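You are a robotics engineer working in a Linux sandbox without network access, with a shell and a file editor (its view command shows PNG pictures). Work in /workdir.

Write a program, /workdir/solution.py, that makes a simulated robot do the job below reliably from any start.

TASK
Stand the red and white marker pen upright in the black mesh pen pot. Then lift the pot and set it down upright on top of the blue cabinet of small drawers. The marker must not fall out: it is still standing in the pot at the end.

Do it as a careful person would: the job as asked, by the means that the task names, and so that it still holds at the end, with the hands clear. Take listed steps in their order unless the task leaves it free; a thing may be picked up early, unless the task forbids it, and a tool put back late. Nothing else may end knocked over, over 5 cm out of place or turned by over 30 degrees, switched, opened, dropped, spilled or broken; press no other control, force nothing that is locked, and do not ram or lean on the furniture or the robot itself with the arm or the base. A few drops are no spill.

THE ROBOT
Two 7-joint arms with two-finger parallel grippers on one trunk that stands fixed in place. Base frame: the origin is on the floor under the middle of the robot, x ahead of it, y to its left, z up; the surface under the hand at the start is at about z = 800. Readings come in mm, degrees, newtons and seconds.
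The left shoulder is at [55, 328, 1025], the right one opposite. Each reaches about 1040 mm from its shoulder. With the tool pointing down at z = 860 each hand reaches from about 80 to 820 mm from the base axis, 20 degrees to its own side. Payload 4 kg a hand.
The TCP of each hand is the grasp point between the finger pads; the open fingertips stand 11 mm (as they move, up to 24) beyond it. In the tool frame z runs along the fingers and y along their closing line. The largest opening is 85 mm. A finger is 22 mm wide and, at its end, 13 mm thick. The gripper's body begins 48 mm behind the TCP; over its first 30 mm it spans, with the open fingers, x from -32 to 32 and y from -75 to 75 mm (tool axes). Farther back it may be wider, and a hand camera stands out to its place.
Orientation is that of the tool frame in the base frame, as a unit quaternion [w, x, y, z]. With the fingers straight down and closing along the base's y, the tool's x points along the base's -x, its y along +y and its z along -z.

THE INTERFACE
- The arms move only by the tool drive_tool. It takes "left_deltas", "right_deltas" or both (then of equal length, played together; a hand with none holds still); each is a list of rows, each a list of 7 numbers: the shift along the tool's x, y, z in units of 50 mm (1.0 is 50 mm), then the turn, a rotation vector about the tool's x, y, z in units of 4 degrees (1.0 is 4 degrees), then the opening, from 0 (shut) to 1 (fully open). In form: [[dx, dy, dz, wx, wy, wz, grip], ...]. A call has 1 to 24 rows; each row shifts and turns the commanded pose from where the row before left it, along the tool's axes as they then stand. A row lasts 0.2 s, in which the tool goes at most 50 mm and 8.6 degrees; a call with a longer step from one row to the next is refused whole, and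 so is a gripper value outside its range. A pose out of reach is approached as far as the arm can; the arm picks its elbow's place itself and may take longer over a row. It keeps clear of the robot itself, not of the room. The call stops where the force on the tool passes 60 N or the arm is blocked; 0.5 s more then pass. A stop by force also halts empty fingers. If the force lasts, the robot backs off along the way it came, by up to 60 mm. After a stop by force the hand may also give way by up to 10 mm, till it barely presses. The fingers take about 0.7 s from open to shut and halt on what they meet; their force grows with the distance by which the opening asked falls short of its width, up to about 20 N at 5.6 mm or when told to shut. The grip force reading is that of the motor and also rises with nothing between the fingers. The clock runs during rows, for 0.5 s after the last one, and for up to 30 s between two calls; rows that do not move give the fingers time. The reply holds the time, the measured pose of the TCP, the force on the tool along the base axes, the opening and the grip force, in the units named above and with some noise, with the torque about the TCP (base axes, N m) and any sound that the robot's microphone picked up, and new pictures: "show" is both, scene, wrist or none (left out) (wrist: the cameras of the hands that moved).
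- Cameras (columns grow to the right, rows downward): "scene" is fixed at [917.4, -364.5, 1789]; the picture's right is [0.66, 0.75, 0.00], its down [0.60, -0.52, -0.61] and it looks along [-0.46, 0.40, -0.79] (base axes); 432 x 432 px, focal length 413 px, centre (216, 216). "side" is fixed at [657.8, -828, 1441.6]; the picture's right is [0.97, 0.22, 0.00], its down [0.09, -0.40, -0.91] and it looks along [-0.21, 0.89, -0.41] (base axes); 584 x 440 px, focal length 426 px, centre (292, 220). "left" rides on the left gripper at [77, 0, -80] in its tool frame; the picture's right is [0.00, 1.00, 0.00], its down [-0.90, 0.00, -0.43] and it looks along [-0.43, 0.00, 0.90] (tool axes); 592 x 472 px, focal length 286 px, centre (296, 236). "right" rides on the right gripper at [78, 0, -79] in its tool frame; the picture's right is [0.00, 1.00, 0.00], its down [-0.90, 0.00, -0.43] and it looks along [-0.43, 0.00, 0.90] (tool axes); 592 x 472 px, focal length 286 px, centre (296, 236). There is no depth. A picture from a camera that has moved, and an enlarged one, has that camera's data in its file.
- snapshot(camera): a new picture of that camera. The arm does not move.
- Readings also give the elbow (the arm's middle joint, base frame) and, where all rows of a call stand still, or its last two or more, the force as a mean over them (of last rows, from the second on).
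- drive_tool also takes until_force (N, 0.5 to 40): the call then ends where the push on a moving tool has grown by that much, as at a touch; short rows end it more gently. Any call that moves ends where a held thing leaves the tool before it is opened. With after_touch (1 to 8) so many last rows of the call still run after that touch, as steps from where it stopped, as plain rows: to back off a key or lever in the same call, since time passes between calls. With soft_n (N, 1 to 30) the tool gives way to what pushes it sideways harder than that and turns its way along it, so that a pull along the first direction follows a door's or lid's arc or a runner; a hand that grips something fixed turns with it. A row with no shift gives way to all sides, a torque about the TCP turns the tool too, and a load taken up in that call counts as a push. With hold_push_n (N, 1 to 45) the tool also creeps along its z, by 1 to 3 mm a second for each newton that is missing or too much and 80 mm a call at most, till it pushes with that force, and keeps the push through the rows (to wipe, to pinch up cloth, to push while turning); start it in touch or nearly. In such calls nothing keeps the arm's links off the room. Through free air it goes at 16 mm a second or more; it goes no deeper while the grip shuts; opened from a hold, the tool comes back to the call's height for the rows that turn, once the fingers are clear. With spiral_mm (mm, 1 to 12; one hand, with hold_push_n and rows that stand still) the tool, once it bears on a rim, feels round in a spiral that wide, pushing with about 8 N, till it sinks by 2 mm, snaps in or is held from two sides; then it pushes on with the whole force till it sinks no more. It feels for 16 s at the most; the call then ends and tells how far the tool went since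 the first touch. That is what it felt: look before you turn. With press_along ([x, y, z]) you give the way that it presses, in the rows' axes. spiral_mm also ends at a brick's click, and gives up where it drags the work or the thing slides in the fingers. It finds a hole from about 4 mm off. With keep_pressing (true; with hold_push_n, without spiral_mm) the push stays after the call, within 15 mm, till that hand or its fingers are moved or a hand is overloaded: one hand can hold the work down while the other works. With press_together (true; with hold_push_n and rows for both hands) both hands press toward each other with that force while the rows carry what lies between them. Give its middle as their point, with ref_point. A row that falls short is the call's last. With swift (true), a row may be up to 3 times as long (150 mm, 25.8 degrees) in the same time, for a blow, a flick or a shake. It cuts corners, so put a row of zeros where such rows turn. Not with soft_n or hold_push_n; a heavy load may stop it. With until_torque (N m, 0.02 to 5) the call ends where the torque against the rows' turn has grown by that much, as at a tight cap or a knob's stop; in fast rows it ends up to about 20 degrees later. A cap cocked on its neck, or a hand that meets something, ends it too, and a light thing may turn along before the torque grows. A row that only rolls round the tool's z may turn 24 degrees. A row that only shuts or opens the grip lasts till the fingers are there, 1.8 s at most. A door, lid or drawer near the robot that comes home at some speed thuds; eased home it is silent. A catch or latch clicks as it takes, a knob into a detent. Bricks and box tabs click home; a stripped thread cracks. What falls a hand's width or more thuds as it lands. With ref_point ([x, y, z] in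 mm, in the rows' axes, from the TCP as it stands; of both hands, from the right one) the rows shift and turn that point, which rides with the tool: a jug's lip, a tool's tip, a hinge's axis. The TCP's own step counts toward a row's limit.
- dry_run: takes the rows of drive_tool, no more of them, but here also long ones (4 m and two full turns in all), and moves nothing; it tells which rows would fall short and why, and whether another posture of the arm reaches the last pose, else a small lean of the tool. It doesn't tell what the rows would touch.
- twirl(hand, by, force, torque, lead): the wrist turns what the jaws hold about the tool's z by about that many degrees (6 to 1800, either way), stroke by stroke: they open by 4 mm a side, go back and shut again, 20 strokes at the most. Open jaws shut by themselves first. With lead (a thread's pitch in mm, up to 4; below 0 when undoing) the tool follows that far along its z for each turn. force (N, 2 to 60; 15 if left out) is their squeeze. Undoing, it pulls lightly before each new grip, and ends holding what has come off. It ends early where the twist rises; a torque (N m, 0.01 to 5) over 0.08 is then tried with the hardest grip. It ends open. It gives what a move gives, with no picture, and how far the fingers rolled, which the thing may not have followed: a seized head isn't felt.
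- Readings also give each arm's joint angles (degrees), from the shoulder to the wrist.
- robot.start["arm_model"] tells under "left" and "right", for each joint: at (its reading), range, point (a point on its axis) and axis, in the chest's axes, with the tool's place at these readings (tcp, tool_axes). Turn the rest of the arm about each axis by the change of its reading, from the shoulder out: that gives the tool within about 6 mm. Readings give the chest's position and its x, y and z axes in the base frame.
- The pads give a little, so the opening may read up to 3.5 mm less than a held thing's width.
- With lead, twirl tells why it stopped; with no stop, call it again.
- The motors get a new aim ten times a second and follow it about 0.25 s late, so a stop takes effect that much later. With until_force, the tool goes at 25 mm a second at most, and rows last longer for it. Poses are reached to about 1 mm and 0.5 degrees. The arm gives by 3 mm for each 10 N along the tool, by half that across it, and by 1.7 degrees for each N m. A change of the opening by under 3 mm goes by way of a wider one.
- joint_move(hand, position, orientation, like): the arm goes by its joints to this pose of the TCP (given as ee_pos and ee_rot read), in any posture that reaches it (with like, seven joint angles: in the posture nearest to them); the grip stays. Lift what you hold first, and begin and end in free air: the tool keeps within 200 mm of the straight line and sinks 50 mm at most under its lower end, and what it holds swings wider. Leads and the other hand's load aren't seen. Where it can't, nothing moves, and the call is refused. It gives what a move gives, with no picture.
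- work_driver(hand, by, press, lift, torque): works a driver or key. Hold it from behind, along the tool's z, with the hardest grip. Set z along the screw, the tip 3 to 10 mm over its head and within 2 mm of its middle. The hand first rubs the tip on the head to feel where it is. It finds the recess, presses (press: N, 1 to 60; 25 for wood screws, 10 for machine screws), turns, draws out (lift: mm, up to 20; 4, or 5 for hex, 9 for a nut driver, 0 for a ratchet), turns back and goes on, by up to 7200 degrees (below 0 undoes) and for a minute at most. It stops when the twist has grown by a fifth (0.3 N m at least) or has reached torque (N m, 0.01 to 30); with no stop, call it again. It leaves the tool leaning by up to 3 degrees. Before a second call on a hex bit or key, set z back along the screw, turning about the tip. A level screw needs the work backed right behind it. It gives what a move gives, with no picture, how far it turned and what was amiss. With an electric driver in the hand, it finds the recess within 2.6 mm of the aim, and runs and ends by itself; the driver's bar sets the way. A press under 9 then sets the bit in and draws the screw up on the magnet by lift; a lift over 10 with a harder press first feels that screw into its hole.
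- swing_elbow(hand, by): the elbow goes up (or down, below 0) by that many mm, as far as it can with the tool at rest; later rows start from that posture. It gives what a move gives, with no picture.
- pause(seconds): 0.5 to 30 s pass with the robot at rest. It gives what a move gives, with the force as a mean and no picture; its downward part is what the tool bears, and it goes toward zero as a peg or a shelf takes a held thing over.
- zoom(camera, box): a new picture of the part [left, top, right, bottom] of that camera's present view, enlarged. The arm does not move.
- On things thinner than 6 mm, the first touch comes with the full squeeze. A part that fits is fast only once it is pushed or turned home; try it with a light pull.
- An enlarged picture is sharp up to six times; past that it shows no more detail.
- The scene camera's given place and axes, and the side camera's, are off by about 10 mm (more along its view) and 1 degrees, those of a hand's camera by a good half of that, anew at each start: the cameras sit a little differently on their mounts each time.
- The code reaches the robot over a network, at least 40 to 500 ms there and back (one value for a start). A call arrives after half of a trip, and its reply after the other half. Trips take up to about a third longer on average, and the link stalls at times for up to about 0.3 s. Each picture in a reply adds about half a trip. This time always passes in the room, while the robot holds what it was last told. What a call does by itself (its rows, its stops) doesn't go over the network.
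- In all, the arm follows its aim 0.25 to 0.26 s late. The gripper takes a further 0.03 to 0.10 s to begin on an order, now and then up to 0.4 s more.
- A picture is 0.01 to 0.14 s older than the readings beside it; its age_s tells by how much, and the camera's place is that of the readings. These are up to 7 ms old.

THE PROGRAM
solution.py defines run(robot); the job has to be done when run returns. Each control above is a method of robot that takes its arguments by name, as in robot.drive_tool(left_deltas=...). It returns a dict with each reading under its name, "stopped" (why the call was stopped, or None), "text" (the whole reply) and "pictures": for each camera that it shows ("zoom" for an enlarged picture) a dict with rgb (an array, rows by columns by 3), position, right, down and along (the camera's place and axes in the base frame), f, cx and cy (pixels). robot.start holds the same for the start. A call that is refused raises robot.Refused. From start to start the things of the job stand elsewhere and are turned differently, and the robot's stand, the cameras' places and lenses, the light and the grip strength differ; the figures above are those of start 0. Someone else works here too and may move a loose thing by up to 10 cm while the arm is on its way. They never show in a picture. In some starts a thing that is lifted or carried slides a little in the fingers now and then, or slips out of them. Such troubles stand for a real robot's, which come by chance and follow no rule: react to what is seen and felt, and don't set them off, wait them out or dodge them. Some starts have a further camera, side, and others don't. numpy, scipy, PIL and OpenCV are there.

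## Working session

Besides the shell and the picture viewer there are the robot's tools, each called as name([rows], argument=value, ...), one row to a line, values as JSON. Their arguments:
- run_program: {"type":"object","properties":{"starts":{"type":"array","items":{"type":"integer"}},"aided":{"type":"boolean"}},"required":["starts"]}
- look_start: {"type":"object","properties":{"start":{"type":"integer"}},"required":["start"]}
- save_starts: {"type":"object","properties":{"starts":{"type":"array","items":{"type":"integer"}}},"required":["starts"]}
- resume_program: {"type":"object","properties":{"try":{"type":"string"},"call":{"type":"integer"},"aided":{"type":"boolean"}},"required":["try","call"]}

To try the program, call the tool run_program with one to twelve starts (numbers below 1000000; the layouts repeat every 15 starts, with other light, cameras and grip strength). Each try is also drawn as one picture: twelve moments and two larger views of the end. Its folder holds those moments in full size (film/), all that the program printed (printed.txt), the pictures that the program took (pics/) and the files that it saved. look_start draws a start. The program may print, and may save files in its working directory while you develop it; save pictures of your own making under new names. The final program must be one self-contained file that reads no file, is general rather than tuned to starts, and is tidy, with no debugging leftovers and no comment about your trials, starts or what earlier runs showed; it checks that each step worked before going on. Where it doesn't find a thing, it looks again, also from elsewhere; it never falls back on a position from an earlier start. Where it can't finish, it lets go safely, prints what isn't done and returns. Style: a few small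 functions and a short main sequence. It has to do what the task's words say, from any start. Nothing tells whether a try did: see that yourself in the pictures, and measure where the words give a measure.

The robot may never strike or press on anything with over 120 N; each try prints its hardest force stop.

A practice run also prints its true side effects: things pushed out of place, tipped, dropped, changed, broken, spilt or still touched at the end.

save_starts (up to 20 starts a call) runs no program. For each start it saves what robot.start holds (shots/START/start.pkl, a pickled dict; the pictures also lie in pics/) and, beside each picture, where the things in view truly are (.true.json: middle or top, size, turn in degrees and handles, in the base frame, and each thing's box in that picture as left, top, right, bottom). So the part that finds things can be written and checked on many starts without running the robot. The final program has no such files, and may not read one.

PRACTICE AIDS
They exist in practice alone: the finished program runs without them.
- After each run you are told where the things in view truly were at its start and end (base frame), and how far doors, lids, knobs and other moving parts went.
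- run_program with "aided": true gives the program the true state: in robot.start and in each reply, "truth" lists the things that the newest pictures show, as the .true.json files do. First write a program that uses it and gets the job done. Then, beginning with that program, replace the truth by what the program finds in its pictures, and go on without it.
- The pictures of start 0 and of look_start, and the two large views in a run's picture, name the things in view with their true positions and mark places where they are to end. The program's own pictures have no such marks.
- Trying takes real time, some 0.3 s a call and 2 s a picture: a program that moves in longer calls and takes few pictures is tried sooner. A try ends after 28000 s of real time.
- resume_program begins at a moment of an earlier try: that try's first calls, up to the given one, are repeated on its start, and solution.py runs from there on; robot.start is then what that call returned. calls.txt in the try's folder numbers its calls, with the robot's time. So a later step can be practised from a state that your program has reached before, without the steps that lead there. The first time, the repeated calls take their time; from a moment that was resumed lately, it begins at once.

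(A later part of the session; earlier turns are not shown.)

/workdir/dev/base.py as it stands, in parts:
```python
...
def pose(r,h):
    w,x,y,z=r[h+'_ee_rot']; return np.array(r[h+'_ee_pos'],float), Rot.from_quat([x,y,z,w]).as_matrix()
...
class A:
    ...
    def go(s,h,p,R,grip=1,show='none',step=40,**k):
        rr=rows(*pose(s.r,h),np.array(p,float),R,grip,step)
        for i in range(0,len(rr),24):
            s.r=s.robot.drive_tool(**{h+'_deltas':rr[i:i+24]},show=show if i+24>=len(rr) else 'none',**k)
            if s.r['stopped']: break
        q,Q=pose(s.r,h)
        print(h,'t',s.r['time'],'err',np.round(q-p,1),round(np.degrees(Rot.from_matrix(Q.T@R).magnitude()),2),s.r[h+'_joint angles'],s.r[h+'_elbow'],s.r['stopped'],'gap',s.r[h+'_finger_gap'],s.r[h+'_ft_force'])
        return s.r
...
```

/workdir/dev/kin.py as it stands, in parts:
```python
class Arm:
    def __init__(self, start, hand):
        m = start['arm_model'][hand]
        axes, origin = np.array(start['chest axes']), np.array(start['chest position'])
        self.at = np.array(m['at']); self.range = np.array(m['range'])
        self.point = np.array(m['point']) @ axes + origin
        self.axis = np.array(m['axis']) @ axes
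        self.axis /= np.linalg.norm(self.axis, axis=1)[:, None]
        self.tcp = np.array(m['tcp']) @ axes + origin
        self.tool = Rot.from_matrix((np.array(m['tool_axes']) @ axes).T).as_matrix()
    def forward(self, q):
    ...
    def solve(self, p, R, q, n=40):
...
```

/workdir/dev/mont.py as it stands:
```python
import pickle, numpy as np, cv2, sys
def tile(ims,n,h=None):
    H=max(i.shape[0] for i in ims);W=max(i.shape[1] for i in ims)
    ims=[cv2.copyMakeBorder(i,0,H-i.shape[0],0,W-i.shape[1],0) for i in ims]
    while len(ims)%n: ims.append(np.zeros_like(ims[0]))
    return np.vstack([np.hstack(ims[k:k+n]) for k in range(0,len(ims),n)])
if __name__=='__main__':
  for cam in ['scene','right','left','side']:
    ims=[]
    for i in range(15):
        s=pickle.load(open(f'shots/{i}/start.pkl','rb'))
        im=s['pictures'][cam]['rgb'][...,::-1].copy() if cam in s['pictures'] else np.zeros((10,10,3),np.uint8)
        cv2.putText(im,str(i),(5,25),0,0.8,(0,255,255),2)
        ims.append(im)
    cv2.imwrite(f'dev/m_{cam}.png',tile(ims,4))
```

```bash
cd /workdir; cat > dev/t.py <<'E'
import pickle,numpy as np,cv2,sys
sys.path.insert(0,'dev')
from mont import tile
out=pickle.load(open('runs/005_start2/hand.pkl','rb'))
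ims=[]
for (p,R),pic,gap in out:
    im=cv2.resize(pic['rgb'][...,::-1],None,fx=1.5,fy=1.5); im=np.clip(255*(im/255.)**0.6,0,255).astype(np.uint8)
    def pr(P):
        d=P-pic['position']; return tuple(np.round(1.5*(np.array([d@pic['right'],d@pic['down']])/(d@pic['along'])*pic['f']+[pic['cx'],pic['cy']])).astype(int).tolist())
    ax=0 if abs(R[0,0])>0.7 else 1
    for a in range(-100,101,25):
        cv2.line(im,pr(p+R[:,ax]*a+R[:,2]*25),pr(p+R[:,ax]*a-R[:,2]*200),(0,255,255) if a else (0,0,255),1); cv2.putText(im,'xy'[ax]+str(a),pr(p+R[:,ax]*a+R[:,2]*35),0,0.4,(0,0,255))
    for z in range(-200,26,25):
        cv2.line(im,pr(p+R[:,ax]*100+R[:,2]*z),pr(p-R[:,ax]*100+R[:,2]*z),(0,255,255) if z else (0,0,255),1); cv2.putText(im,str(z),pr(p-R[:,ax]*120+R[:,2]*z),0,0.4,(0,0,255))
    ims.append(im[:, 150:750])
cv2.imwrite('dev/v.png',tile(ims,2))
for i in range(20):
    s=pickle.load(open(f'shots/{i}/start.pkl','rb'))
    sys.path.insert(0,'dev'); from base import pose
    o=[]
    for h in('left','right'):
        p,R=pose(s,h); c=s['pictures'][h]; o.append((np.round(R.T@(c['position']-p)).tolist(),np.round(R.T@c['along'],2).tolist()))
    print(i,o)
E
python3 dev/t.py
```

```text
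0 [([76.0, 1.0, -79.0], [-0.43, -0.0, 0.9]), ([77.0, -1.0, -79.0], [-0.43, -0.0, 0.9])]
1 [([76.0, -1.0, -79.0], [-0.43, 0.0, 0.9]), ([78.0, -1.0, -79.0], [-0.43, 0.0, 0.9])]
2 [([77.0, 1.0, -79.0], [-0.43, -0.0, 0.9]), ([75.0, -0.0, -79.0], [-0.43, -0.0, 0.9])]
3 [([77.0, 1.0, -79.0], [-0.43, 0.0, 0.9]), ([76.0, -0.0, -79.0], [-0.43, 0.0, 0.9])]
4 [([78.0, -1.0, -79.0], [-0.43, 0.0, 0.9]), ([78.0, 2.0, -79.0], [-0.43, 0.0, 0.9])]
5 [([78.0, -0.0, -79.0], [-0.43, 0.0, 0.9]), ([76.0, 1.0, -79.0], [-0.43, 0.0, 0.9])]
6 [([76.0, -1.0, -79.0], [-0.43, -0.0, 0.9]), ([79.0, 0.0, -79.0], [-0.43, 0.0, 0.9])]
7 [([77.0, -1.0, -79.0], [-0.43, -0.0, 0.9]), ([78.0, 1.0, -79.0], [-0.43, -0.0, 0.9])]
8 [([76.0, 1.0, -79.0], [-0.43, -0.0, 0.9]), ([76.0, -1.0, -79.0], [-0.43, -0.0, 0.9])]
9 [([78.0, -0.0, -79.0], [-0.43, 0.0, 0.9]), ([77.0, 1.0, -79.0], [-0.43, 0.0, 0.9])]
10 [([78.0, 1.0, -79.0], [-0.43, 0.0, 0.9]), ([76.0, 0.0, -79.0], [-0.43, 0.0, 0.9])]
11 [([77.0, 1.0, -79.0], [-0.43, 0.0, 0.9]), ([76.0, 0.0, -79.0], [-0.43, 0.0, 0.9])]
12 [([76.0, -0.0, -79.0], [-0.43, -0.0, 0.9]), ([78.0, -1.0, -79.0], [-0.43, -0.0, 0.9])]
13 [([76.0, -1.0, -79.0], [-0.43, -0.0, 0.9]), ([78.0, -1.0, -79.0], [-0.43, -0.0, 0.9])]
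14 [([76.0, 1.0, -79.0], [-0.43, -0.0, 0.9]), ([77.0, -2.0, -79.0], [-0.43, 0.0, 0.9])]
15 [([76.0, -0.0, -79.0], [-0.43, 0.0, 0.9]), ([78.0, -1.0, -79.0], [-0.43, 0.0, 0.9])]
16 [([77.0, 1.0, -79.0], [-0.43, -0.0, 0.9]), ([76.0, 0.0, -79.0], [-0.43, -0.0, 0.9])]
17 [([76.0, 0.0, -79.0], [-0.43, 0.0, 0.9]), ([77.0, -1.0, -79.0], [-0.43, 0.0, 0.9])]
18 [([77.0, 2.0, -79.0], [-0.43, 0.0, 0.9]), ([75.0, 0.0, -79.0], [-0.43, 0.0, 0.9])]
19 [([77.0, -1.0, -79.0], [-0.43, 0.0, 0.9]), ([78.0, 1.0, -79.0], [-0.43, 0.0, 0.9])]
```

View /workdir/dev/v.png

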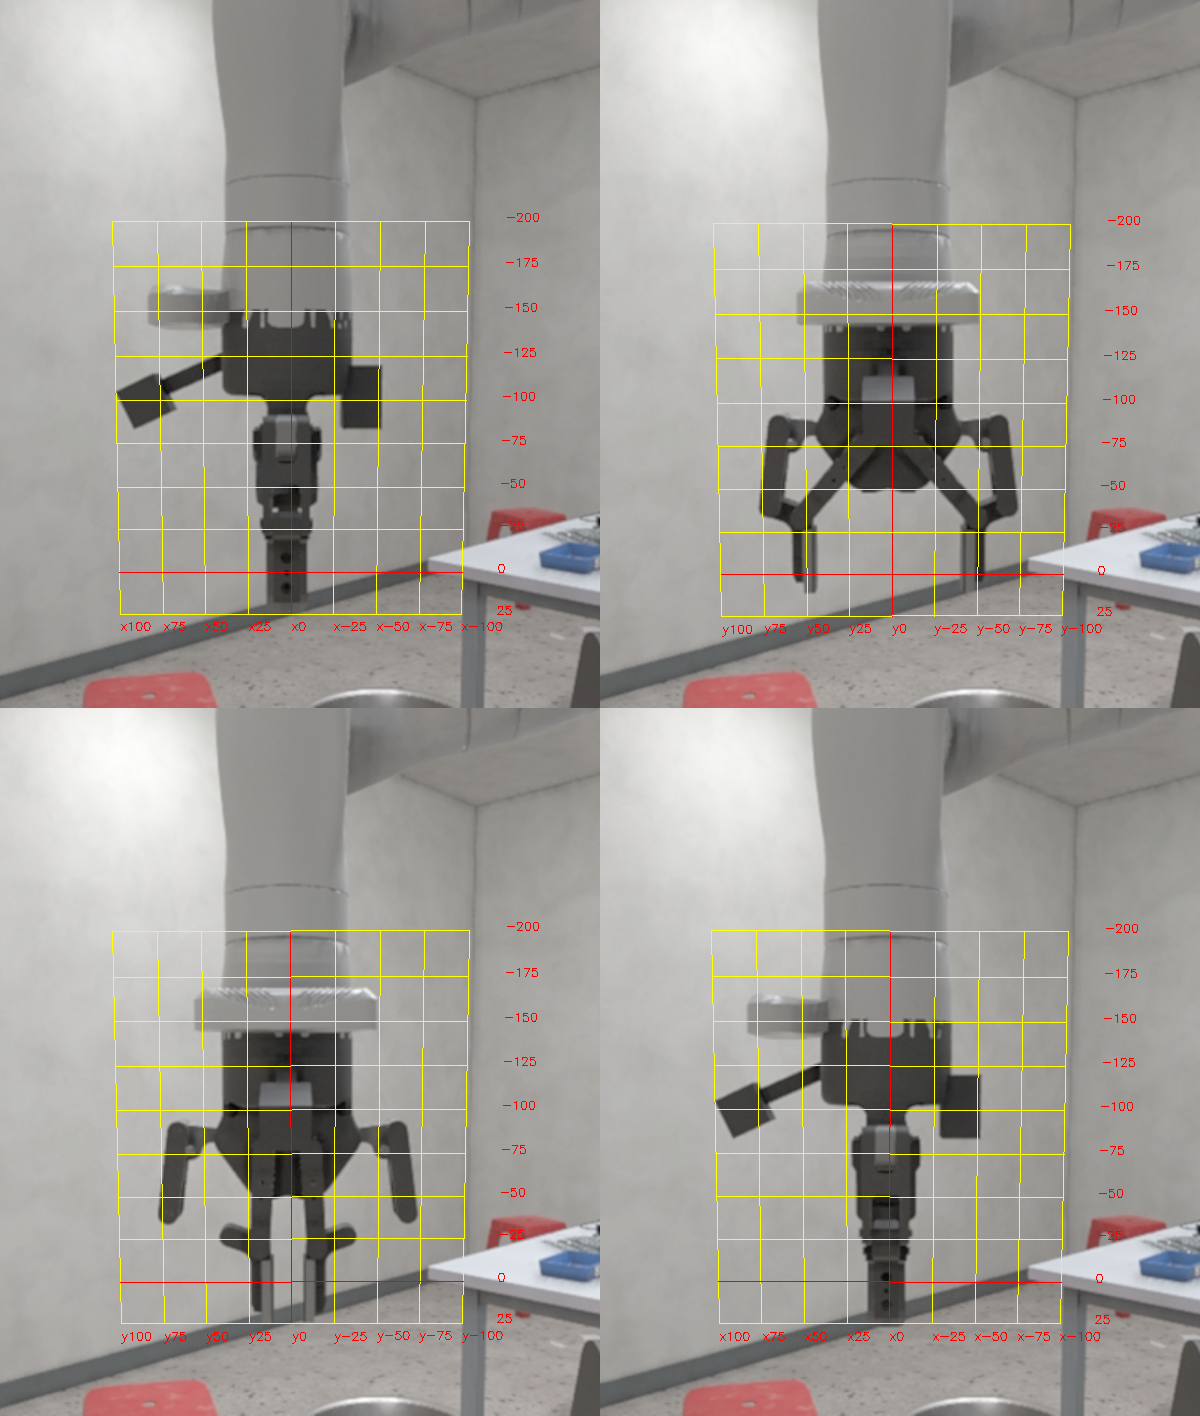

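```bash
cd /workdir; cat > dev/t.py <<'E'
import pickle,numpy as np,cv2,sys,json
sys.path.insert(0,'dev')
from mont import tile
ims=[]
for i,c in ((2,'side'),(8,'side'),(6,'scene'),(11,'side')):
    pic=pickle.load(open(f'shots/{i}/start.pkl','rb'))['pictures'][c]
    im=cv2.resize(pic['rgb'][...,::-1],None,fx=1.5,fy=1.5)
    def pr(P):
        d=np.array(P)-pic['position']; return tuple(np.round(1.5*(np.array([d@pic['right'],d@pic['down']])/(d@pic['along'])*pic['f']+[pic['cx'],pic['cy']])).astype(int).tolist())
    if i!=11:
      for x in (0,):
        cv2.line(im,pr([x,0,740]),pr([x,0,1500]),(0,255,255),1)
        for z in (740,1400,1500,1600): cv2.circle(im,pr([x,0,z]),3,(0,0,255))
    T=[t for t in json.load(open(f'shots/{i}/pics/000_{c}.true.json'))['things'] if 'top' in t][0]
    top=np.array(T['top']); n=np.array([.7071,.7071,0]); l=np.array([.7071,-.7071,0])
    for z in (0,-300):
        cv2.polylines(im,[np.array([pr(top+a*194*l+b*74*n+[0,0,z]) for a,b in((1,1),(1,-1),(-1,-1),(-1,1))])],True,(0,255,0))
    for d in (74,100,125): cv2.line(im,pr(top+d*n+[0,0,-300]+200*l),pr(top+d*n+[0,0,-300]+500*l),(0,0,255))
    ims.append(im)
cv2.imwrite('dev/v.png',tile(ims,2))
E
python3 dev/t.py
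```

```text
(no output)
```

View /workdir/dev/v.png

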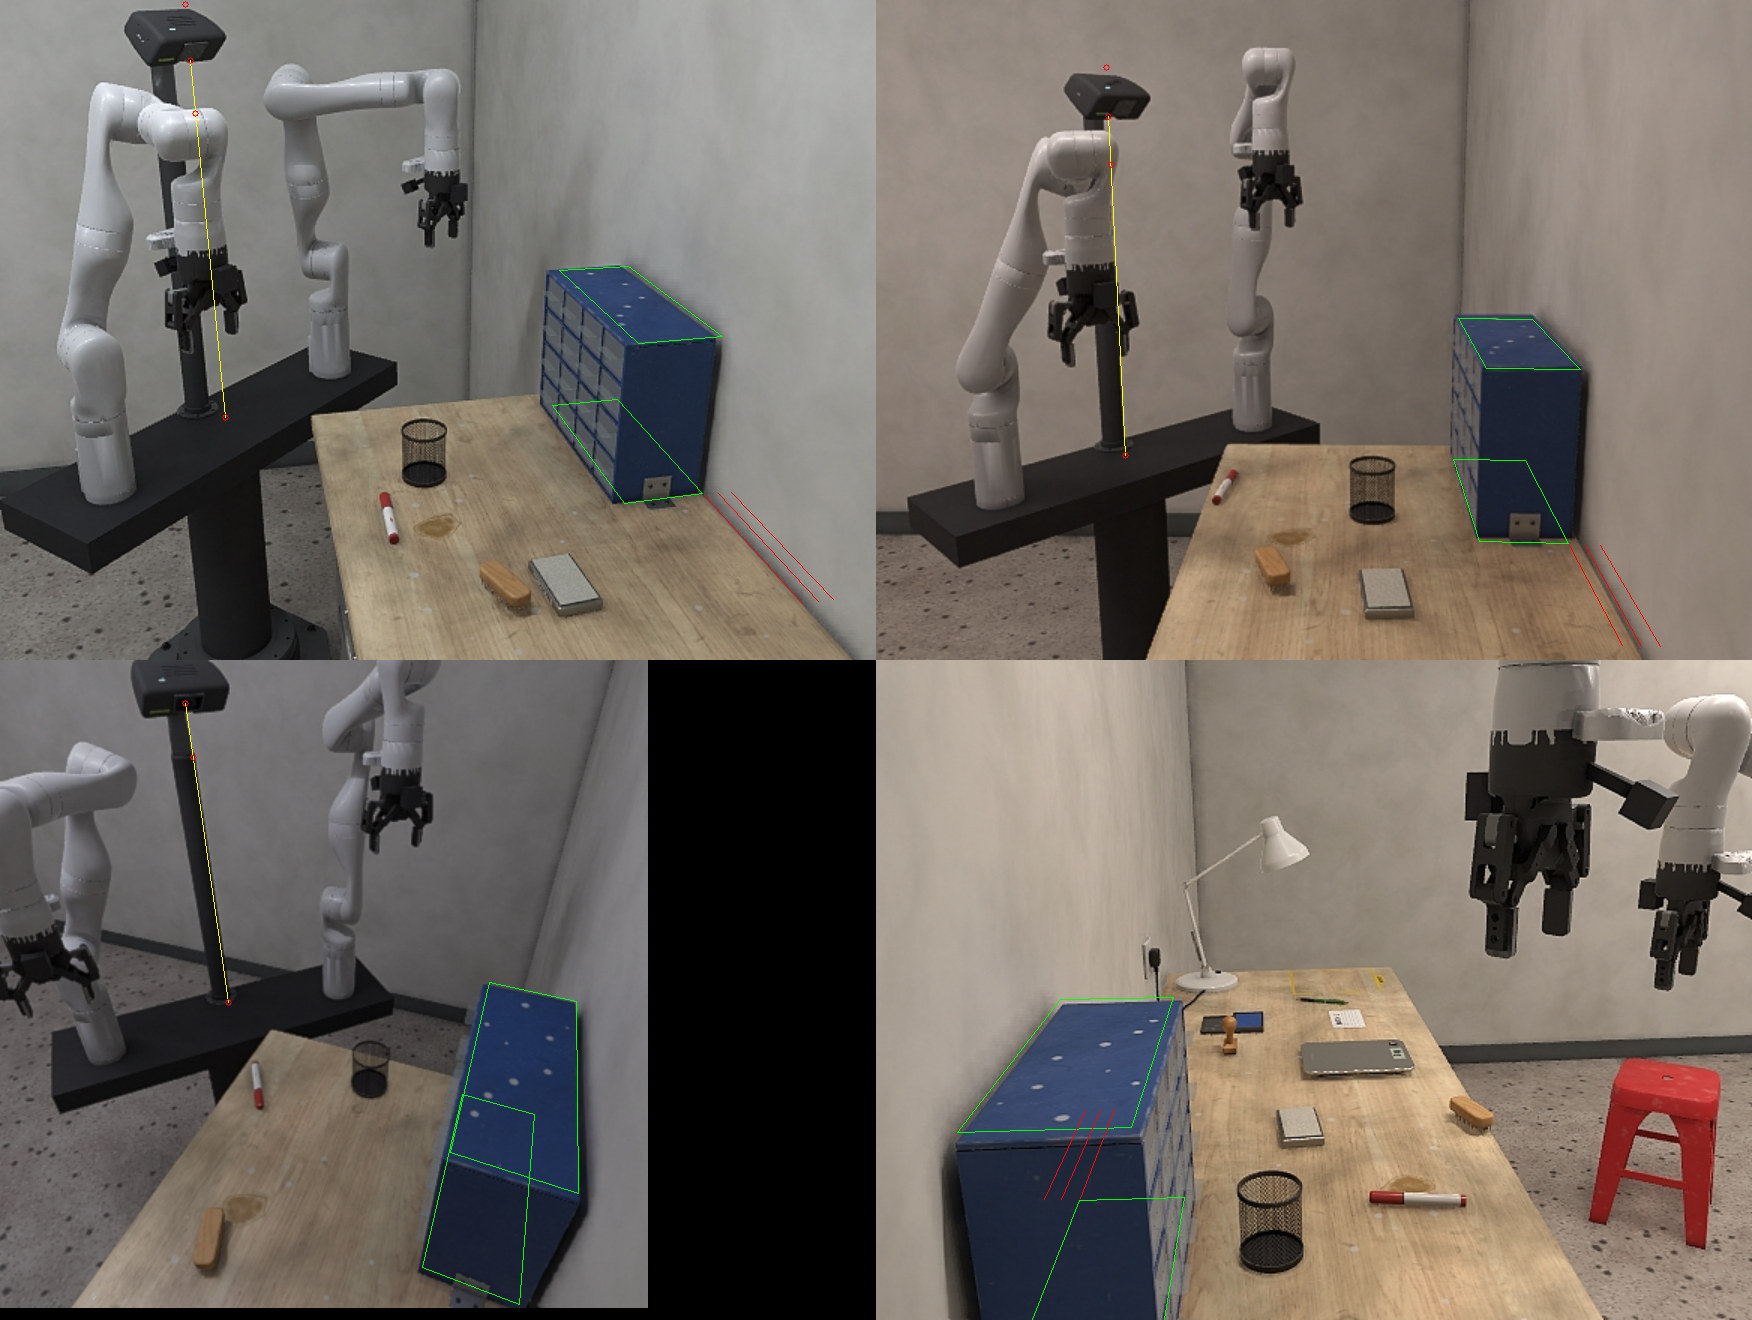

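```bash
cd /workdir; cat > dev/p0_head.py <<'E'
"""Stand the marker in the mesh pot, then set the pot on top of the blue cabinet.

Lengths are in mm and angles in degrees.  A pose is a 4 x 4 matrix in the base frame.
"""
from itertools import product

import cv2
import numpy as np
from scipy.optimize import least_squares, minimize
from scipy.spatial.transform import Rotation as Rot

HANDS = ("left", "right")
UP = np.array([0.0, 0.0, 1.0])
BENCH = 800.0
CABINET = np.array([400.0, 160.0, 300.0])
POT_RADIUS, POT_HEIGHT, POT_FLOOR = 40.0, 98.0, 7.0
PEN_LENGTH, PEN_RADIUS = 135.0, 9.0
OPEN = 85.0


class Trouble(Exception):
    """A step didn't work."""


# ---------------------------------------------------------------- poses

def pose(position=(0, 0, 0), axes="z", angles=0):
    """The pose at a position, turned by Euler angles."""
    result = np.eye(4)
    result[:3, :3] = Rot.from_euler(axes, angles, degrees=True).as_matrix()
    result[:3, 3] = position
    return result


def aim(position, heading, tilt):
    """A tool pose, camera on top, with the fingers tilted from straight down toward a heading."""
    return pose(position, "ZYX", [heading, -tilt, 180])


def carried(frame, points):
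    """Points given in a frame (or in many), in the base frame."""
    return np.asarray(points) @ np.swapaxes(frame[..., :3, :3], -1, -2) + frame[..., None, :3, 3]


def raised(frame, height):
    return pose(height * UP) @ frame


def backed(tool, distance):
    return tool @ pose([0, 0, -distance])


def between(start, end, count):
    """Evenly spaced poses after start, up to and with end."""
    turn = Rot.from_matrix(start[:3, :3].T @ end[:3, :3]).as_rotvec()
    share = np.arange(1, count + 1)[:, None] / count
    poses = np.tile(np.eye(4), (count, 1, 1))
    poses[:, :3, :3] = start[:3, :3] @ Rot.from_rotvec(share * turn).as_matrix()
    poses[:, :3, 3] = start[:3, 3] + share * (end - start)[:3, 3]
    return list(poses)


def apart(a, b):
    """The distance and the angle between two poses."""
    return np.linalg.norm((a - b)[:3, 3]), np.degrees(Rot.from_matrix(a[:3, :3].T @ b[:3, :3]).magnitude())


def heading_of(vector):
    return np.degrees(np.arctan2(vector[1], vector[0]))

E
cat > dev/p1_motion.py <<'E'

# ---------------------------------------------------------------- arms

HAND_BALLS = np.array(
    [(0, 0, -z, 46) for z in (310, 260, 210)] + [(0, 0, -165, 42), (0, 0, -120, 42), (0, 0, -75, 30),
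     (82, 0, -98, 26), (-40, 0, -102, 26), (58, 26, -153, 28), (58, -26, -153, 28)]
    + [(0, y, z, 20) for y in (-58, 58) for z in (-80, -40)], float)


class Arm:
    """The kinematics of one arm; every method works on many postures at once."""

    def __init__(self, start, hand):
        model, chest = start["arm_model"][hand], np.array(start["chest axes"])
        self.at, self.limits = np.array(model["at"]), np.array(model["range"]).T
        self.points = np.array(model["point"]) @ chest + start["chest position"]
        self.axes = np.array(model["axis"]) @ chest
        self.tool = pose(np.array(model["tcp"]) @ chest + start["chest position"])
        self.tool[:3, :3] = (np.array(model["tool_axes"]) @ chest).T
        tool, points, axes = (part[0] for part in self.forward(np.zeros((1, 7))))
        self.signs = np.sign(axes[:, 1] + axes[:, 2])
        self.shoulder = points[1]
        self.lengths = np.diff([points[1, 2], points[3, 2], points[5, 2], tool[2, 3]])

    def forward(self, joints):
        """The tool's pose, and a point on each joint's axis with that axis."""
        frame, points, axes = np.tile(np.eye(4), (len(joints), 1, 1)), [], []
        for point, axis, angle in zip(self.points, self.axes, np.radians(joints - self.at).T):
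            points.append(carried(frame, [point])[:, 0])
            axes.append(frame[:, :3, :3] @ axis)
            frame[:, :3, :3] = frame[:, :3, :3] @ Rot.from_rotvec(angle[:, None] * axis).as_matrix()
            frame[:, :3, 3] = points[-1] - frame[:, :3, :3] @ point
        return frame @ self.tool, np.stack(points, 1), np.stack(axes, 1)

    def postures(self, tools, swivel, flip):
        """Joint angles for tool poses, with the elbow swung off its highest place and the wrist flipped or not."""
        upper, fore, hand = self.lengths
        reach = tools[:, :3, 3] - hand * tools[:, :3, 2] - self.shoulder
        span = np.linalg.norm(reach, axis=1)
        bend = np.arccos(np.clip((span ** 2 - upper ** 2 - fore ** 2) / (2 * upper * fore), -1, 1))
        rise = np.arctan2(fore * np.sin(bend), upper + fore * np.cos(bend))
        turns = np.c_[np.arctan2(reach[:, 1], reach[:, 0]), np.arccos(reach[:, 2] / span), np.radians(swivel)]
        arm = Rot.from_euler("ZYZ", turns) * Rot.from_euler("y", -rise[:, None])
        tool = Rot.from_matrix(tools[:, :3, :3]) * Rot.from_euler("z", np.pi)
        shoulder = arm.as_euler("ZYZ", degrees=True)
        wrist = ((arm * Rot.from_euler("y", bend[:, None])).inv() * tool).as_euler("ZYZ", degrees=True)
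        for angles, other in ((shoulder, abs(shoulder[:, 2]) > 90), (wrist, flip)):
            angles[other] = (angles[other] * [1, -1, 1] + [360, 180, 360]) % 360 - 180
        return np.c_[shoulder, np.degrees(bend), wrist] * self.signs

    def follow(self, joints, tools):
        """The nearest joint angles that bring the tool to these poses, and whether they do."""
        for _ in range(5):
            now, points, axes = self.forward(joints)
            turn = Rot.from_matrix(tools[:, :3, :3] @ now[:, :3, :3].transpose(0, 2, 1)).as_rotvec()
            error = np.c_[(tools - now)[:, :3, 3] / 300, turn]
            effect = np.concatenate([np.cross(axes, now[:, None, :3, 3] - points) / 300, axes], 2)
            step = effect @ np.linalg.solve(effect.transpose(0, 2, 1) @ effect + 1e-3 * np.eye(6), error[..., None])
            joints = joints + np.degrees(step[..., 0])
        return joints, np.linalg.norm(error, axis=1) < 0.005

    def balls(self, joints, extra):
        """Centres and radii of balls that cover the arm, the hand and the extra ones in the tool's frame."""
        tool, points, _ = self.forward(joints)
        links = [points[:, j] + share * (points[:, j + 2] - points[:, j])
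                 for j in (1, 3) for share in np.arange(0, 1, 0.2)]
        hand = np.vstack([HAND_BALLS, *extra])
        return (np.concatenate([np.stack(links, 1), carried(tool, hand[:, :3])], 1),
                np.r_[np.full(len(links), 52), hand[:, 3]])


def finger_balls(gap):
    return [(0, side * (gap / 2 + 5), z, 13) for side in (-1, 1) for z in (-15, fingertip(gap) - 12)]


def fingertip(gap):
    """How far the fingers stand beyond the TCP."""
    return 24 - 13 * (gap / OPEN) ** 2


def box_distance(points, half):
    excess = abs(points) - half
    return np.linalg.norm(np.maximum(excess, 0), axis=-1) + np.minimum(excess.max(-1), 0)


class Rig:
    """The robot, with what it knows of the room: it plans and makes moves that keep clear."""

    def __init__(self, robot):
        self.robot, self.now = robot, robot.start
        self.arms = {hand: Arm(robot.start, hand) for hand in HANDS}
        self.grip = dict.fromkeys(HANDS, 1.0)
        self.cabinet = None
        self.pot = None

    def joints(self, hand):
        return np.array([self.now[hand + "_joint angles"]])

    def gap(self, hand):
        return self.now[hand + "_finger_gap"]

    def tool(self, hand):
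        tool = pose(self.now[hand + "_ee_pos"])
        tool[:3, :3] = Rot.from_quat(np.roll(self.now[hand + "_ee_rot"], -1)).as_matrix()
        return tool

    def clearance(self, hand, joints, extra, mind_pot=True, clutter=0):
        """The least distance to the bench, cabinet, wall, pot, mast and other arm, for each posture."""
        centres, radii = self.arms[hand].balls(joints, extra)
        other = HANDS[hand == "left"]
        others, other_radii = self.arms[other].balls(self.joints(other), finger_balls(OPEN))
        local = carried(np.linalg.inv(self.cabinet), centres)
        distances = [centres[..., 2] - BENCH - clutter,
                     box_distance(local - [0, -4, CABINET[2] / 2], CABINET / 2 + [0, 4, 0]),
                     CABINET[1] / 2 + 10 - local[..., 1],
                     box_distance(centres - [-50, 0, 1200], [70, 60, 420]),
                     (np.linalg.norm(centres[:, :, None] - others, axis=-1) - other_radii).min(-1) - 20]
        if mind_pot and self.pot is not None:
            offset = centres - self.pot
            side = np.stack([np.hypot(offset[..., 0], offset[..., 1]), offset[..., 2]], -1)
            distances.append(box_distance(side, [POT_RADIUS, POT_HEIGHT]))
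        return (np.min(distances, 0) - radii).min(1)

    def rate(self, hand, paths, extra, mind_pot=True, here=False):
        """For each path of tool poses, the cost of the best posture to begin it in, and that posture."""
        arm, paths = self.arms[hand], np.array(paths)
        ways = list(product(range(len(paths)), [0] if here else range(-60, 61, 20), [False] if here else [False, True]))
        index, swivel, flip = map(np.array, zip(*ways))
        first = self.joints(hand).repeat(len(index), 0) if here else arm.postures(paths[index, 0], swivel, flip)
        joints, strain = first, np.zeros(len(index))
        base = (swivel / 60) ** 2 + abs(first - self.joints(hand)).max(1) / 200
        for step in range(paths.shape[1]):
            joints, reached = arm.follow(joints, paths[index, step])
            slack = np.minimum(joints - arm.limits[0], arm.limits[1] - joints).min(1)
            room = self.clearance(hand, joints, extra, mind_pot)
            strain = np.maximum(strain, 3 * np.maximum(1 - slack / 30, 0) ** 2 + 4 * np.maximum(1 - room / 40, 0) ** 2)
            keep = reached & (slack > 3) & (room > 2)
            index, first, joints, strain, base = (a[keep] for a in (index, first if step else joints, joints, strain, base))
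            if not keep.any():
                break
        costs, postures = np.full(len(paths), np.inf), np.zeros((len(paths), 7))
        for k in np.argsort(-base - strain):
            costs[index[k]], postures[index[k]] = base[k] + strain[k], first[k]
        return costs, postures

    def route(self, hand, goal, extra):
        """Postures that lead to the goal posture: directly, or else by way of a third one."""
        start, limits = self.joints(hand)[0], self.arms[hand].limits
        needed = min(25, self.clearance(hand, np.array([start, goal]), extra, clutter=35).min() - 3)
        spread = np.linspace(0, 50, 400)[:, None] * np.random.default_rng(0).normal(size=(400, 7))
        for via in np.clip((start + goal) / 2 + spread, limits[0] + 10, limits[1] - 10):
            way = np.vstack([np.linspace(start, via, 25), np.linspace(via, goal, 25)])
            if self.clearance(hand, way, extra, clutter=35).min() > needed:
                return [start, via, goal]
        raise Trouble(f"the {hand} arm has no clear way")

    def travel(self, hand, goal, load=()):
        """Goes through free air to a posture, in legs short enough to stay on the planned way."""
        stops = self.route(hand, goal, [*finger_balls(self.gap(hand)), *load])
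        for a, b in zip(stops, stops[1:]):
            for joints in np.linspace(a, b, int(abs(b - a).max() // 70) + 2)[1:]:
                tools = self.arms[hand].forward(np.linspace(self.joints(hand)[0], joints, 6))[0]
                turn = np.roll(Rot.from_matrix(tools[-1, :3, :3]).as_quat(), 1)
                try:
                    self.now = self.robot.joint_move(hand=hand, position=tools[-1, :3, 3].tolist(),
                                                     orientation=turn.tolist(), like=joints.tolist())
                except self.robot.Refused:
                    self.move(hand, *tools[1:])
                if self.now["stopped"]:
                    raise Trouble(f"the {hand} arm was stopped: {self.now['stopped']}")

    def rows(self, hand, tools, step):
        """The rows that lead along straight lines through these poses."""
        rows, last = [], self.tool(hand)
        for tool in tools:
            distance, angle = apart(last, tool)
            for stop in between(last, tool, int(max(distance / step, angle / 6)) + 1):
                change, last = np.linalg.inv(last) @ stop, stop
                turn = Rot.from_matrix(change[:3, :3]).as_rotvec(degrees=True)
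                rows.append([*(change[:3, 3] / 50).tolist(), *(turn / 4).tolist(), self.grip[hand]])
        return rows

    def move(self, hand, *tools, step=25, **stops):
        """Moves along straight lines and comes to rest; tells whether a touch that was asked for ended it."""
        rows = self.rows(hand, tools, step) + [[0.0] * 6 + [self.grip[hand]]] * 2
        for first in range(0, len(rows), 24):
            self.now = self.robot.drive_tool(**{hand + "_deltas": rows[first:first + 24]}, show="none", **stops)
            if self.now["stopped"]:
                if stops:
                    return True
                raise Trouble(f"the {hand} arm was stopped: {self.now['stopped']}")
        if tools and np.any(np.array(apart(self.tool(hand), tools[-1])) > [8, 4]):
            raise Trouble(f"the {hand} hand fell short")
        return False

    def set_gap(self, hand, gap):
        self.grip[hand] = gap / OPEN
        self.move(hand)

    def park(self, hand):
        """Takes a hand to its own side, from where its camera overlooks the bench."""
        side = 1 if hand == "left" else -1
        spots = [[aim([x, side * y, 1200], -side * 25, 35)] for x in (420, 360, 300) for y in (300, 240)]
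        costs, postures = self.rate(hand, spots, finger_balls(OPEN))
        if np.isfinite(costs.min()):
            self.travel(hand, postures[np.argmin(costs + 0.1 * np.arange(len(spots)))])

E
cat > dev/p3_plan.py <<'E'

# ---------------------------------------------------------------- plans

PEN_GAP = 42.0
PEN_HOLD = 45.0
POT_HOLD = 74.0


def pen_grasp(pen, pitch, roll):
    """The tool pose that takes a lying marker near its +x end, with the fingertips just off the bench."""
    tool = pen @ pose([PEN_HOLD, 0, 0], "x", roll) @ aim([0, 0, 0], 0, pitch)
    tips = [(x, side * (gap / 2 + 8), fingertip(gap)) for x in (-11, 11) for side in (-1, 1) for gap in (17, PEN_GAP)]
    return backed(tool, (carried(tool, tips)[:, 2].min() - BENCH - 1.5) / tool[2, 2])


def pen_balls(held):
    return [(*point, PEN_RADIUS) for point in carried(held, [(x, 0, 0) for x in range(-60, 61, 30)])]


def insertion(pot, held, heading, lean):
    """The tool's path that stands a held marker in the pot, leaning away from the hand."""
    foot = pose(pot + POT_FLOOR * UP, "z", heading) @ pose([-0.7 * lean, 0, 1], "y", lean - 90)
    tool = foot @ pose([PEN_LENGTH / 2, 0, 0], "x", 0) @ np.linalg.inv(held)
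    return [raised(tool, 150), raised(tool, 75), tool, raised(backed(tool, 70), 30)]


def plan_insertion(rig, hand, held):
    ways = list(product(range(-180, 180, 15), (12, 20)))
    paths = [insertion(rig.pot, held, *way) for way in ways]
    costs, postures = rig.rate(hand, paths, finger_balls(35), mind_pot=False)
    costs += [(lean - 12) / 8 for _, lean in ways]
    best = np.argmin(costs)
    return costs[best], ways[best], postures[best]


def plan_pen(rig, pen):
    """The hand, grasp and posture that suit both picking the marker up and standing it in the pot."""
    plans = []
    for hand, pitch in product(HANDS, (-15, -5, 5, 15, 25)):
        ways = list(product((0, 180), (0, -9, 9, -16, 16)))
        grasps = [pen_grasp(pen @ pose(angles=end), pitch, roll) for end, roll in ways]
        paths = [[backed(grasp, 110), backed(grasp, 55), grasp] for grasp in grasps]
        costs, postures = rig.rate(hand, paths, finger_balls(PEN_GAP))
        if np.isfinite(costs.min()):
            costs += [end / 15 + (roll / 10) ** 2 + ((pitch + 8) / 20) ** 2 for end, roll in ways]
            best = np.argmin(costs)
            held = np.linalg.inv(pen_grasp(pen, pitch, 0)) @ pen
            plans.append((costs[best] + plan_insertion(rig, hand, held)[0], hand, (pitch, *ways[best]), postures[best]))
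    if not plans or np.isinf(min(plan[0] for plan in plans)):
        raise Trouble("the marker is out of reach")
    return min(plans, key=lambda plan: plan[0])[1:]


def pot_grasp(pot, heading, tilt):
    """The tool pose that has the pot between the pads, from the side."""
    return backed(aim(pot + POT_HOLD * UP, heading, tilt), 2)


def pot_path(rig, pot, heading, tilt, turn, shift):
    """The tool's poses before the pot, at it, on the way up and over, on the cabinet and drawn back."""
    grasp = pot_grasp(pot, heading, tilt)
    inward = rig.cabinet[:3, 1]
    away = pose(-inward * np.clip((pot - rig.cabinet[:3, 3]) @ inward + 170, 0, 50))
    place = pot_grasp(carried(rig.cabinet, [[shift, -5, CABINET[2]]])[0], heading_of(inward) + turn, tilt)
    return [raised(backed(grasp, 110), 25), grasp, raised(grasp, 15), away @ raised(grasp, 50),
            away @ raised(grasp, CABINET[2] + 45), raised(place, 45), place, backed(place, 90)]


def plan_pot(rig):
    """The hand, way and posture that suit both picking the pot up and setting it on the cabinet."""
    ways = list(product(range(-180, 180, 15), (78, 68), (-60, -40, -20, 0, 25, 50), (0, -70, 70)))
    paths = [pot_path(rig, rig.pot, *way) for way in ways]
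    paths = [[p[0], *between(*p[:2], 2), *p[2:4], *between(*p[3:5], 4), *between(*p[4:6], 6), *p[6:]] for p in paths]
    likes = np.array([(78 - tilt) / 10 + abs(shift) / 70 + abs((heading_of(rig.cabinet[:3, 1]) + turn - heading + 180) % 360 - 180) / 120
                      for heading, tilt, turn, shift in ways])
    plans = []
    for hand in HANDS:
        costs, postures = rig.rate(hand, paths, finger_balls(OPEN), mind_pot=False)
        best = np.argmin(costs + likes)
        plans.append(((costs + likes)[best], hand, ways[best], postures[best]))
    if np.isinf(min(plan[0] for plan in plans)):
        raise Trouble("no arm can take the pot to the cabinet")
    return min(plans, key=lambda plan: plan[0])[1:]

E
cat dev/p0_head.py dev/p1_motion.py dev/p3_plan.py > dev/t.py; cat >> dev/t.py <<'E'
import pickle,json,time
np.set_printoptions(precision=0,suppress=True,linewidth=200)
class Fake:
    class Refused(Exception): pass
    def __init__(s,i):
        s.start=pickle.load(open(f'shots/{i}/start.pkl','rb')); s.now=dict(s.start); s.n=0
    def joint_move(s,hand,position,orientation,like):
        s.now=dict(s.now); s.now[hand+'_joint angles']=like; s.now[hand+'_ee_pos']=position; s.now[hand+'_ee_rot']=orientation; s.n+=1
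        return s.now
for i in range(15):
    T={t['name']:t for t in json.load(open(f'shots/{i}/pics/000_scene.true.json'))['things']}
    rig=Rig(Fake(i)); c=T['small parts cabinet top']
    rig.cabinet=pose([*c['top'][:2],800],'z',c['yaw']); rig.pot=np.array([*T['pen pot']['centre'][:2],800.])
    pen=pose(T['marker pen']['centre'],'z',T['marker pen']['yaw'])
    t=time.time()
    rig.park('left'); rig.park('right')
    print(i,'parked',rig.joints('left'),rig.joints('right'),rig.robot.n,round(time.time()-t,1)); t=time.time()
    hand,way,q=plan_pen(rig,pen); print('   pen',hand,way,q,round(time.time()-t,1)); t=time.time()
    rig.travel(hand,q)
    held=np.linalg.inv(pen_grasp(pen,way[0],0))@pen
    cost,way,q=plan_insertion(rig,hand,held); print('   ins',round(cost,1),way,q,round(time.time()-t,1)); t=time.time()
    rig.travel(hand,q,pen_balls(held)); rig.park(hand)
    hand,way,q=plan_pot(rig); print('   pot',hand,way,q,round(time.time()-t,1)); t=time.time()
    rig.travel(hand,q)
E
python3 dev/t.py 2>&1 | tail -70
```

```text
0 parked [[-11. -15.   1. 101. -22.  67.  41.]] [[-11. -15.   1. 101. -22.  67.  41.]] 8 0.1
   pen left (-15, 0, 0) [ 73.  34.   0.  84.  15.  55. 120.] 2.1
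   ins 1.4 (45, 12) [  53.   45.    0.   64. -118.  -88.   69.] 0.1
   pot right (60, 78, 25, 0) [  4.  49.   0. 125.  57. -75.  -5.] 10.1
1 parked [[-11. -15.   1. 101. -22.  67.  41.]] [[-11. -15.   1. 101. -22.  67.  41.]] 4 0.0
   pen right (-15, 0, 0) [36. 50. -0. 51. 15. 82. 77.] 2.1
   ins 0.4 (120, 12) [ 24.  43.   0.  68. -63.  85. 112.] 0.2
   pot left (45, 78, 0, 0) [  78.   55.    0.   99. -125.  -93.   22.] 10.5
2 parked [[ -56.  -17.  -27.  100.  143.  -75. -123.]] [[ -56.  -17.  -27.  100.  143.  -75. -123.]] 8 0.0
   pen right (-15, 0, 0) [ 62.  43.  59.  86. 154. -63. -50.] 2.1
   ins 0.3 (75, 12) [  2.  27.   0.  98. 104. -62. -62.] 0.2
   pot right (90, 78, 0, 0) [-14.  58.   0.  88. 108. -88. -33.] 11.8
3 parked [[-11. -15.   1. 101. -22.  67.  41.]] [[ -56.  -17.  -27.  100.  143.  -75. -123.]] 6 0.0
   pen right (-15, 0, 0) [ 58.  41.  61.  90. 151. -58. -32.] 1.7
   ins 0.3 (60, 12) [  2.  30.   0.  94.  99. -50. -68.] 0.2
   pot left (-15, 78, -60, 0) [ 54.  50.   0. 123. -41. -72.   5.] 15.2
4 parked [[-11. -15.   1. 101. -22.  67.  41.]] [[ -56.  -17.  -27.  100.  143.  -75. -123.]] 6 0.1
   pen left (-15, 0, 0) [ 48.  33.  -0.  85.  10.  50. 142.] 2.5
   ins 0.4 (-75, 12) [-19.  26.   0. 101. -66.  77. 125.] 0.2
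   pot left (45, 78, 0, 0) [  65.   53.    0.  104. -113.  -86.   21.] 12.0
5 parked [[-11. -15.   1. 101. -22.  67.  41.]] [[-11. -15.   1. 101. -22.  67.  41.]] 8 0.0
   pen right (15, 0, 0) [11. 54. -0. 43. -7. 70. 28.] 1.3
   ins 0.6 (90, 12) [-16.  60. -23.  73. -75.  82. 129.] 0.2
   pot left (0, 78, -40, 0) [ 66.  52.   0. 110. -70. -71.  18.] 14.9
6 parked [[-11. -15.   1. 101. -22.  67.  41.]] [[-11. -15.   1. 101. -22.  67.  41.]] 6 0.1
   pen right (-15, 0, 0) [ 30.  39.   0.  74. -10.  79. -39.] 2.5
   ins 0.6 (75, 12) [ 38.  26.   0.  99.  85. -33. -65.] 0.2
   pot left (45, 78, 0, 0) [  72.   52.    0.  109. -120.  -87.   17.] 11.2
7 parked [[-11. -15.   1. 101. -22.  67.  41.]] [[ 33. -19.  28. 102.  -3.  63.  22.]] 4 0.1
   pen left (-5, 0, 0) [  20.   58.   -0.   32.   -4.   87. -116.] 2.2
   ins 0.4 (45, 12) [  54.   37.    0.   91.   71.   87. -129.] 0.3
   pot right (15, 78, -20, 0) [ 74.  50.   0. 121. -61. -73.   8.] 11.9
8 parked [[-11. -15.   1. 101. -22.  67.  41.]] [[ -56.  -17.  -27.  100.  143.  -75. -123.]] 8 0.0
   pen left (-15, 0, 0) [   9.   26.  -45.  106. -154.  -42.  -14.] 2.3
   ins 0.4 (0, 12) [ 35.  29.   0.  95. -86. -30.  68.] 0.2
   pot left (0, 78, -40, 0) [ 47.  49.   0. 123. -48. -73.   6.] 15.1
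9 parked [[ 33. -19.  28. 102.  -4.  63.  22.]] [[-11. -15.   1. 101. -22.  67.  41.]] 6 0.0
   pen right (-15, 0, 0) [   0.   37.   -0.   77.  -11.   54. -137.] 1.2
   ins 0.4 (45, 12) [ 32.  30.  -0.  94.  64. -13. -57.] 0.2
   pot left (30, 78, -20, 0) [ 60.  55.   0.  99. -96. -79.  27.] 12.8
10 parked [[ 33. -19.  28. 102.  -4.  63.  22.]] [[ 33. -19.  28. 102.  -4.  63.  22.]] 4 0.0
   pen right (-15, 0, 0) [ 22.  40.  -0.  72.  14.  61. 116.] 1.4
   ins 0.4 (105, 12) [  8.  29.   0.  96. -64.  81. 124.] 0.2
   pot right (90, 78, 0, 0) [-12.  50.   0. 117. 105. -81. -13.] 8.6
11 parked [[ 33. -19.  28. 102.  -3.  63.  22.]] [[ 33. -19.  28. 102.  -4.  63.  22.]] 4 0.0
   pen right (-5, 0, 0) [24. 61. -0. 27.  1. 97. 12.] 2.3
   ins 0.5 (90, 12) [ 13.  56.  -0.  52. -77.  73. 104.] 0.2
   pot right (45, 78, 0, 0) [ 25.  50.   0. 121.  21. -69.  -4.] 14.4
12 parked [[-11. -15.   1. 101. -22.  67.  41.]] [[-11. -15.   1. 101. -22.  67.  41.]] 8 0.0
   pen right (-15, 0, 0) [ -9.  51.   0.  49. -12.  89. -52.] 1.6
   ins 0.4 (-30, 12) [  73.   31.    0.   91.   60.   86. -124.] 0.2
   pot right (90, 78, 0, 0) [-13.  50.   0. 117. 105. -81. -12.] 9.3
13 parked [[-11. -15.   1. 101. -22.  67.  41.]] [[ 33. -19.  28. 102.  -4.  63.  22.]] 4 0.1
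   pen right (-15, 0, 0) [  -0.   42.   -0.   68.  -13.   61. -125.] 1.5
   ins 0.7 (45, 12) [ 27.  40.  -1.  74. 104. -16. -96.] 0.3
   pot right (45, 78, 0, 0) [ 22.  52.   0. 110.  26. -61.  -8.] 13.9
14 parked [[-11. -15.   1. 101. -22.  67.  41.]] [[ -56.  -17.  -27.  100.  143.  -75. -123.]] 8 0.1
   pen left (5, 0, 0) [26. 67. -0. 14.  1. 95. -7.] 2.7
   ins 0.6 (0, 12) [  51.   52.    0.   72.  108.   54. -127.] 0.3
   pot right (45, 78, 0, 0) [-14.  50.   0. 116.  62. -72. -12.] 18.2
```

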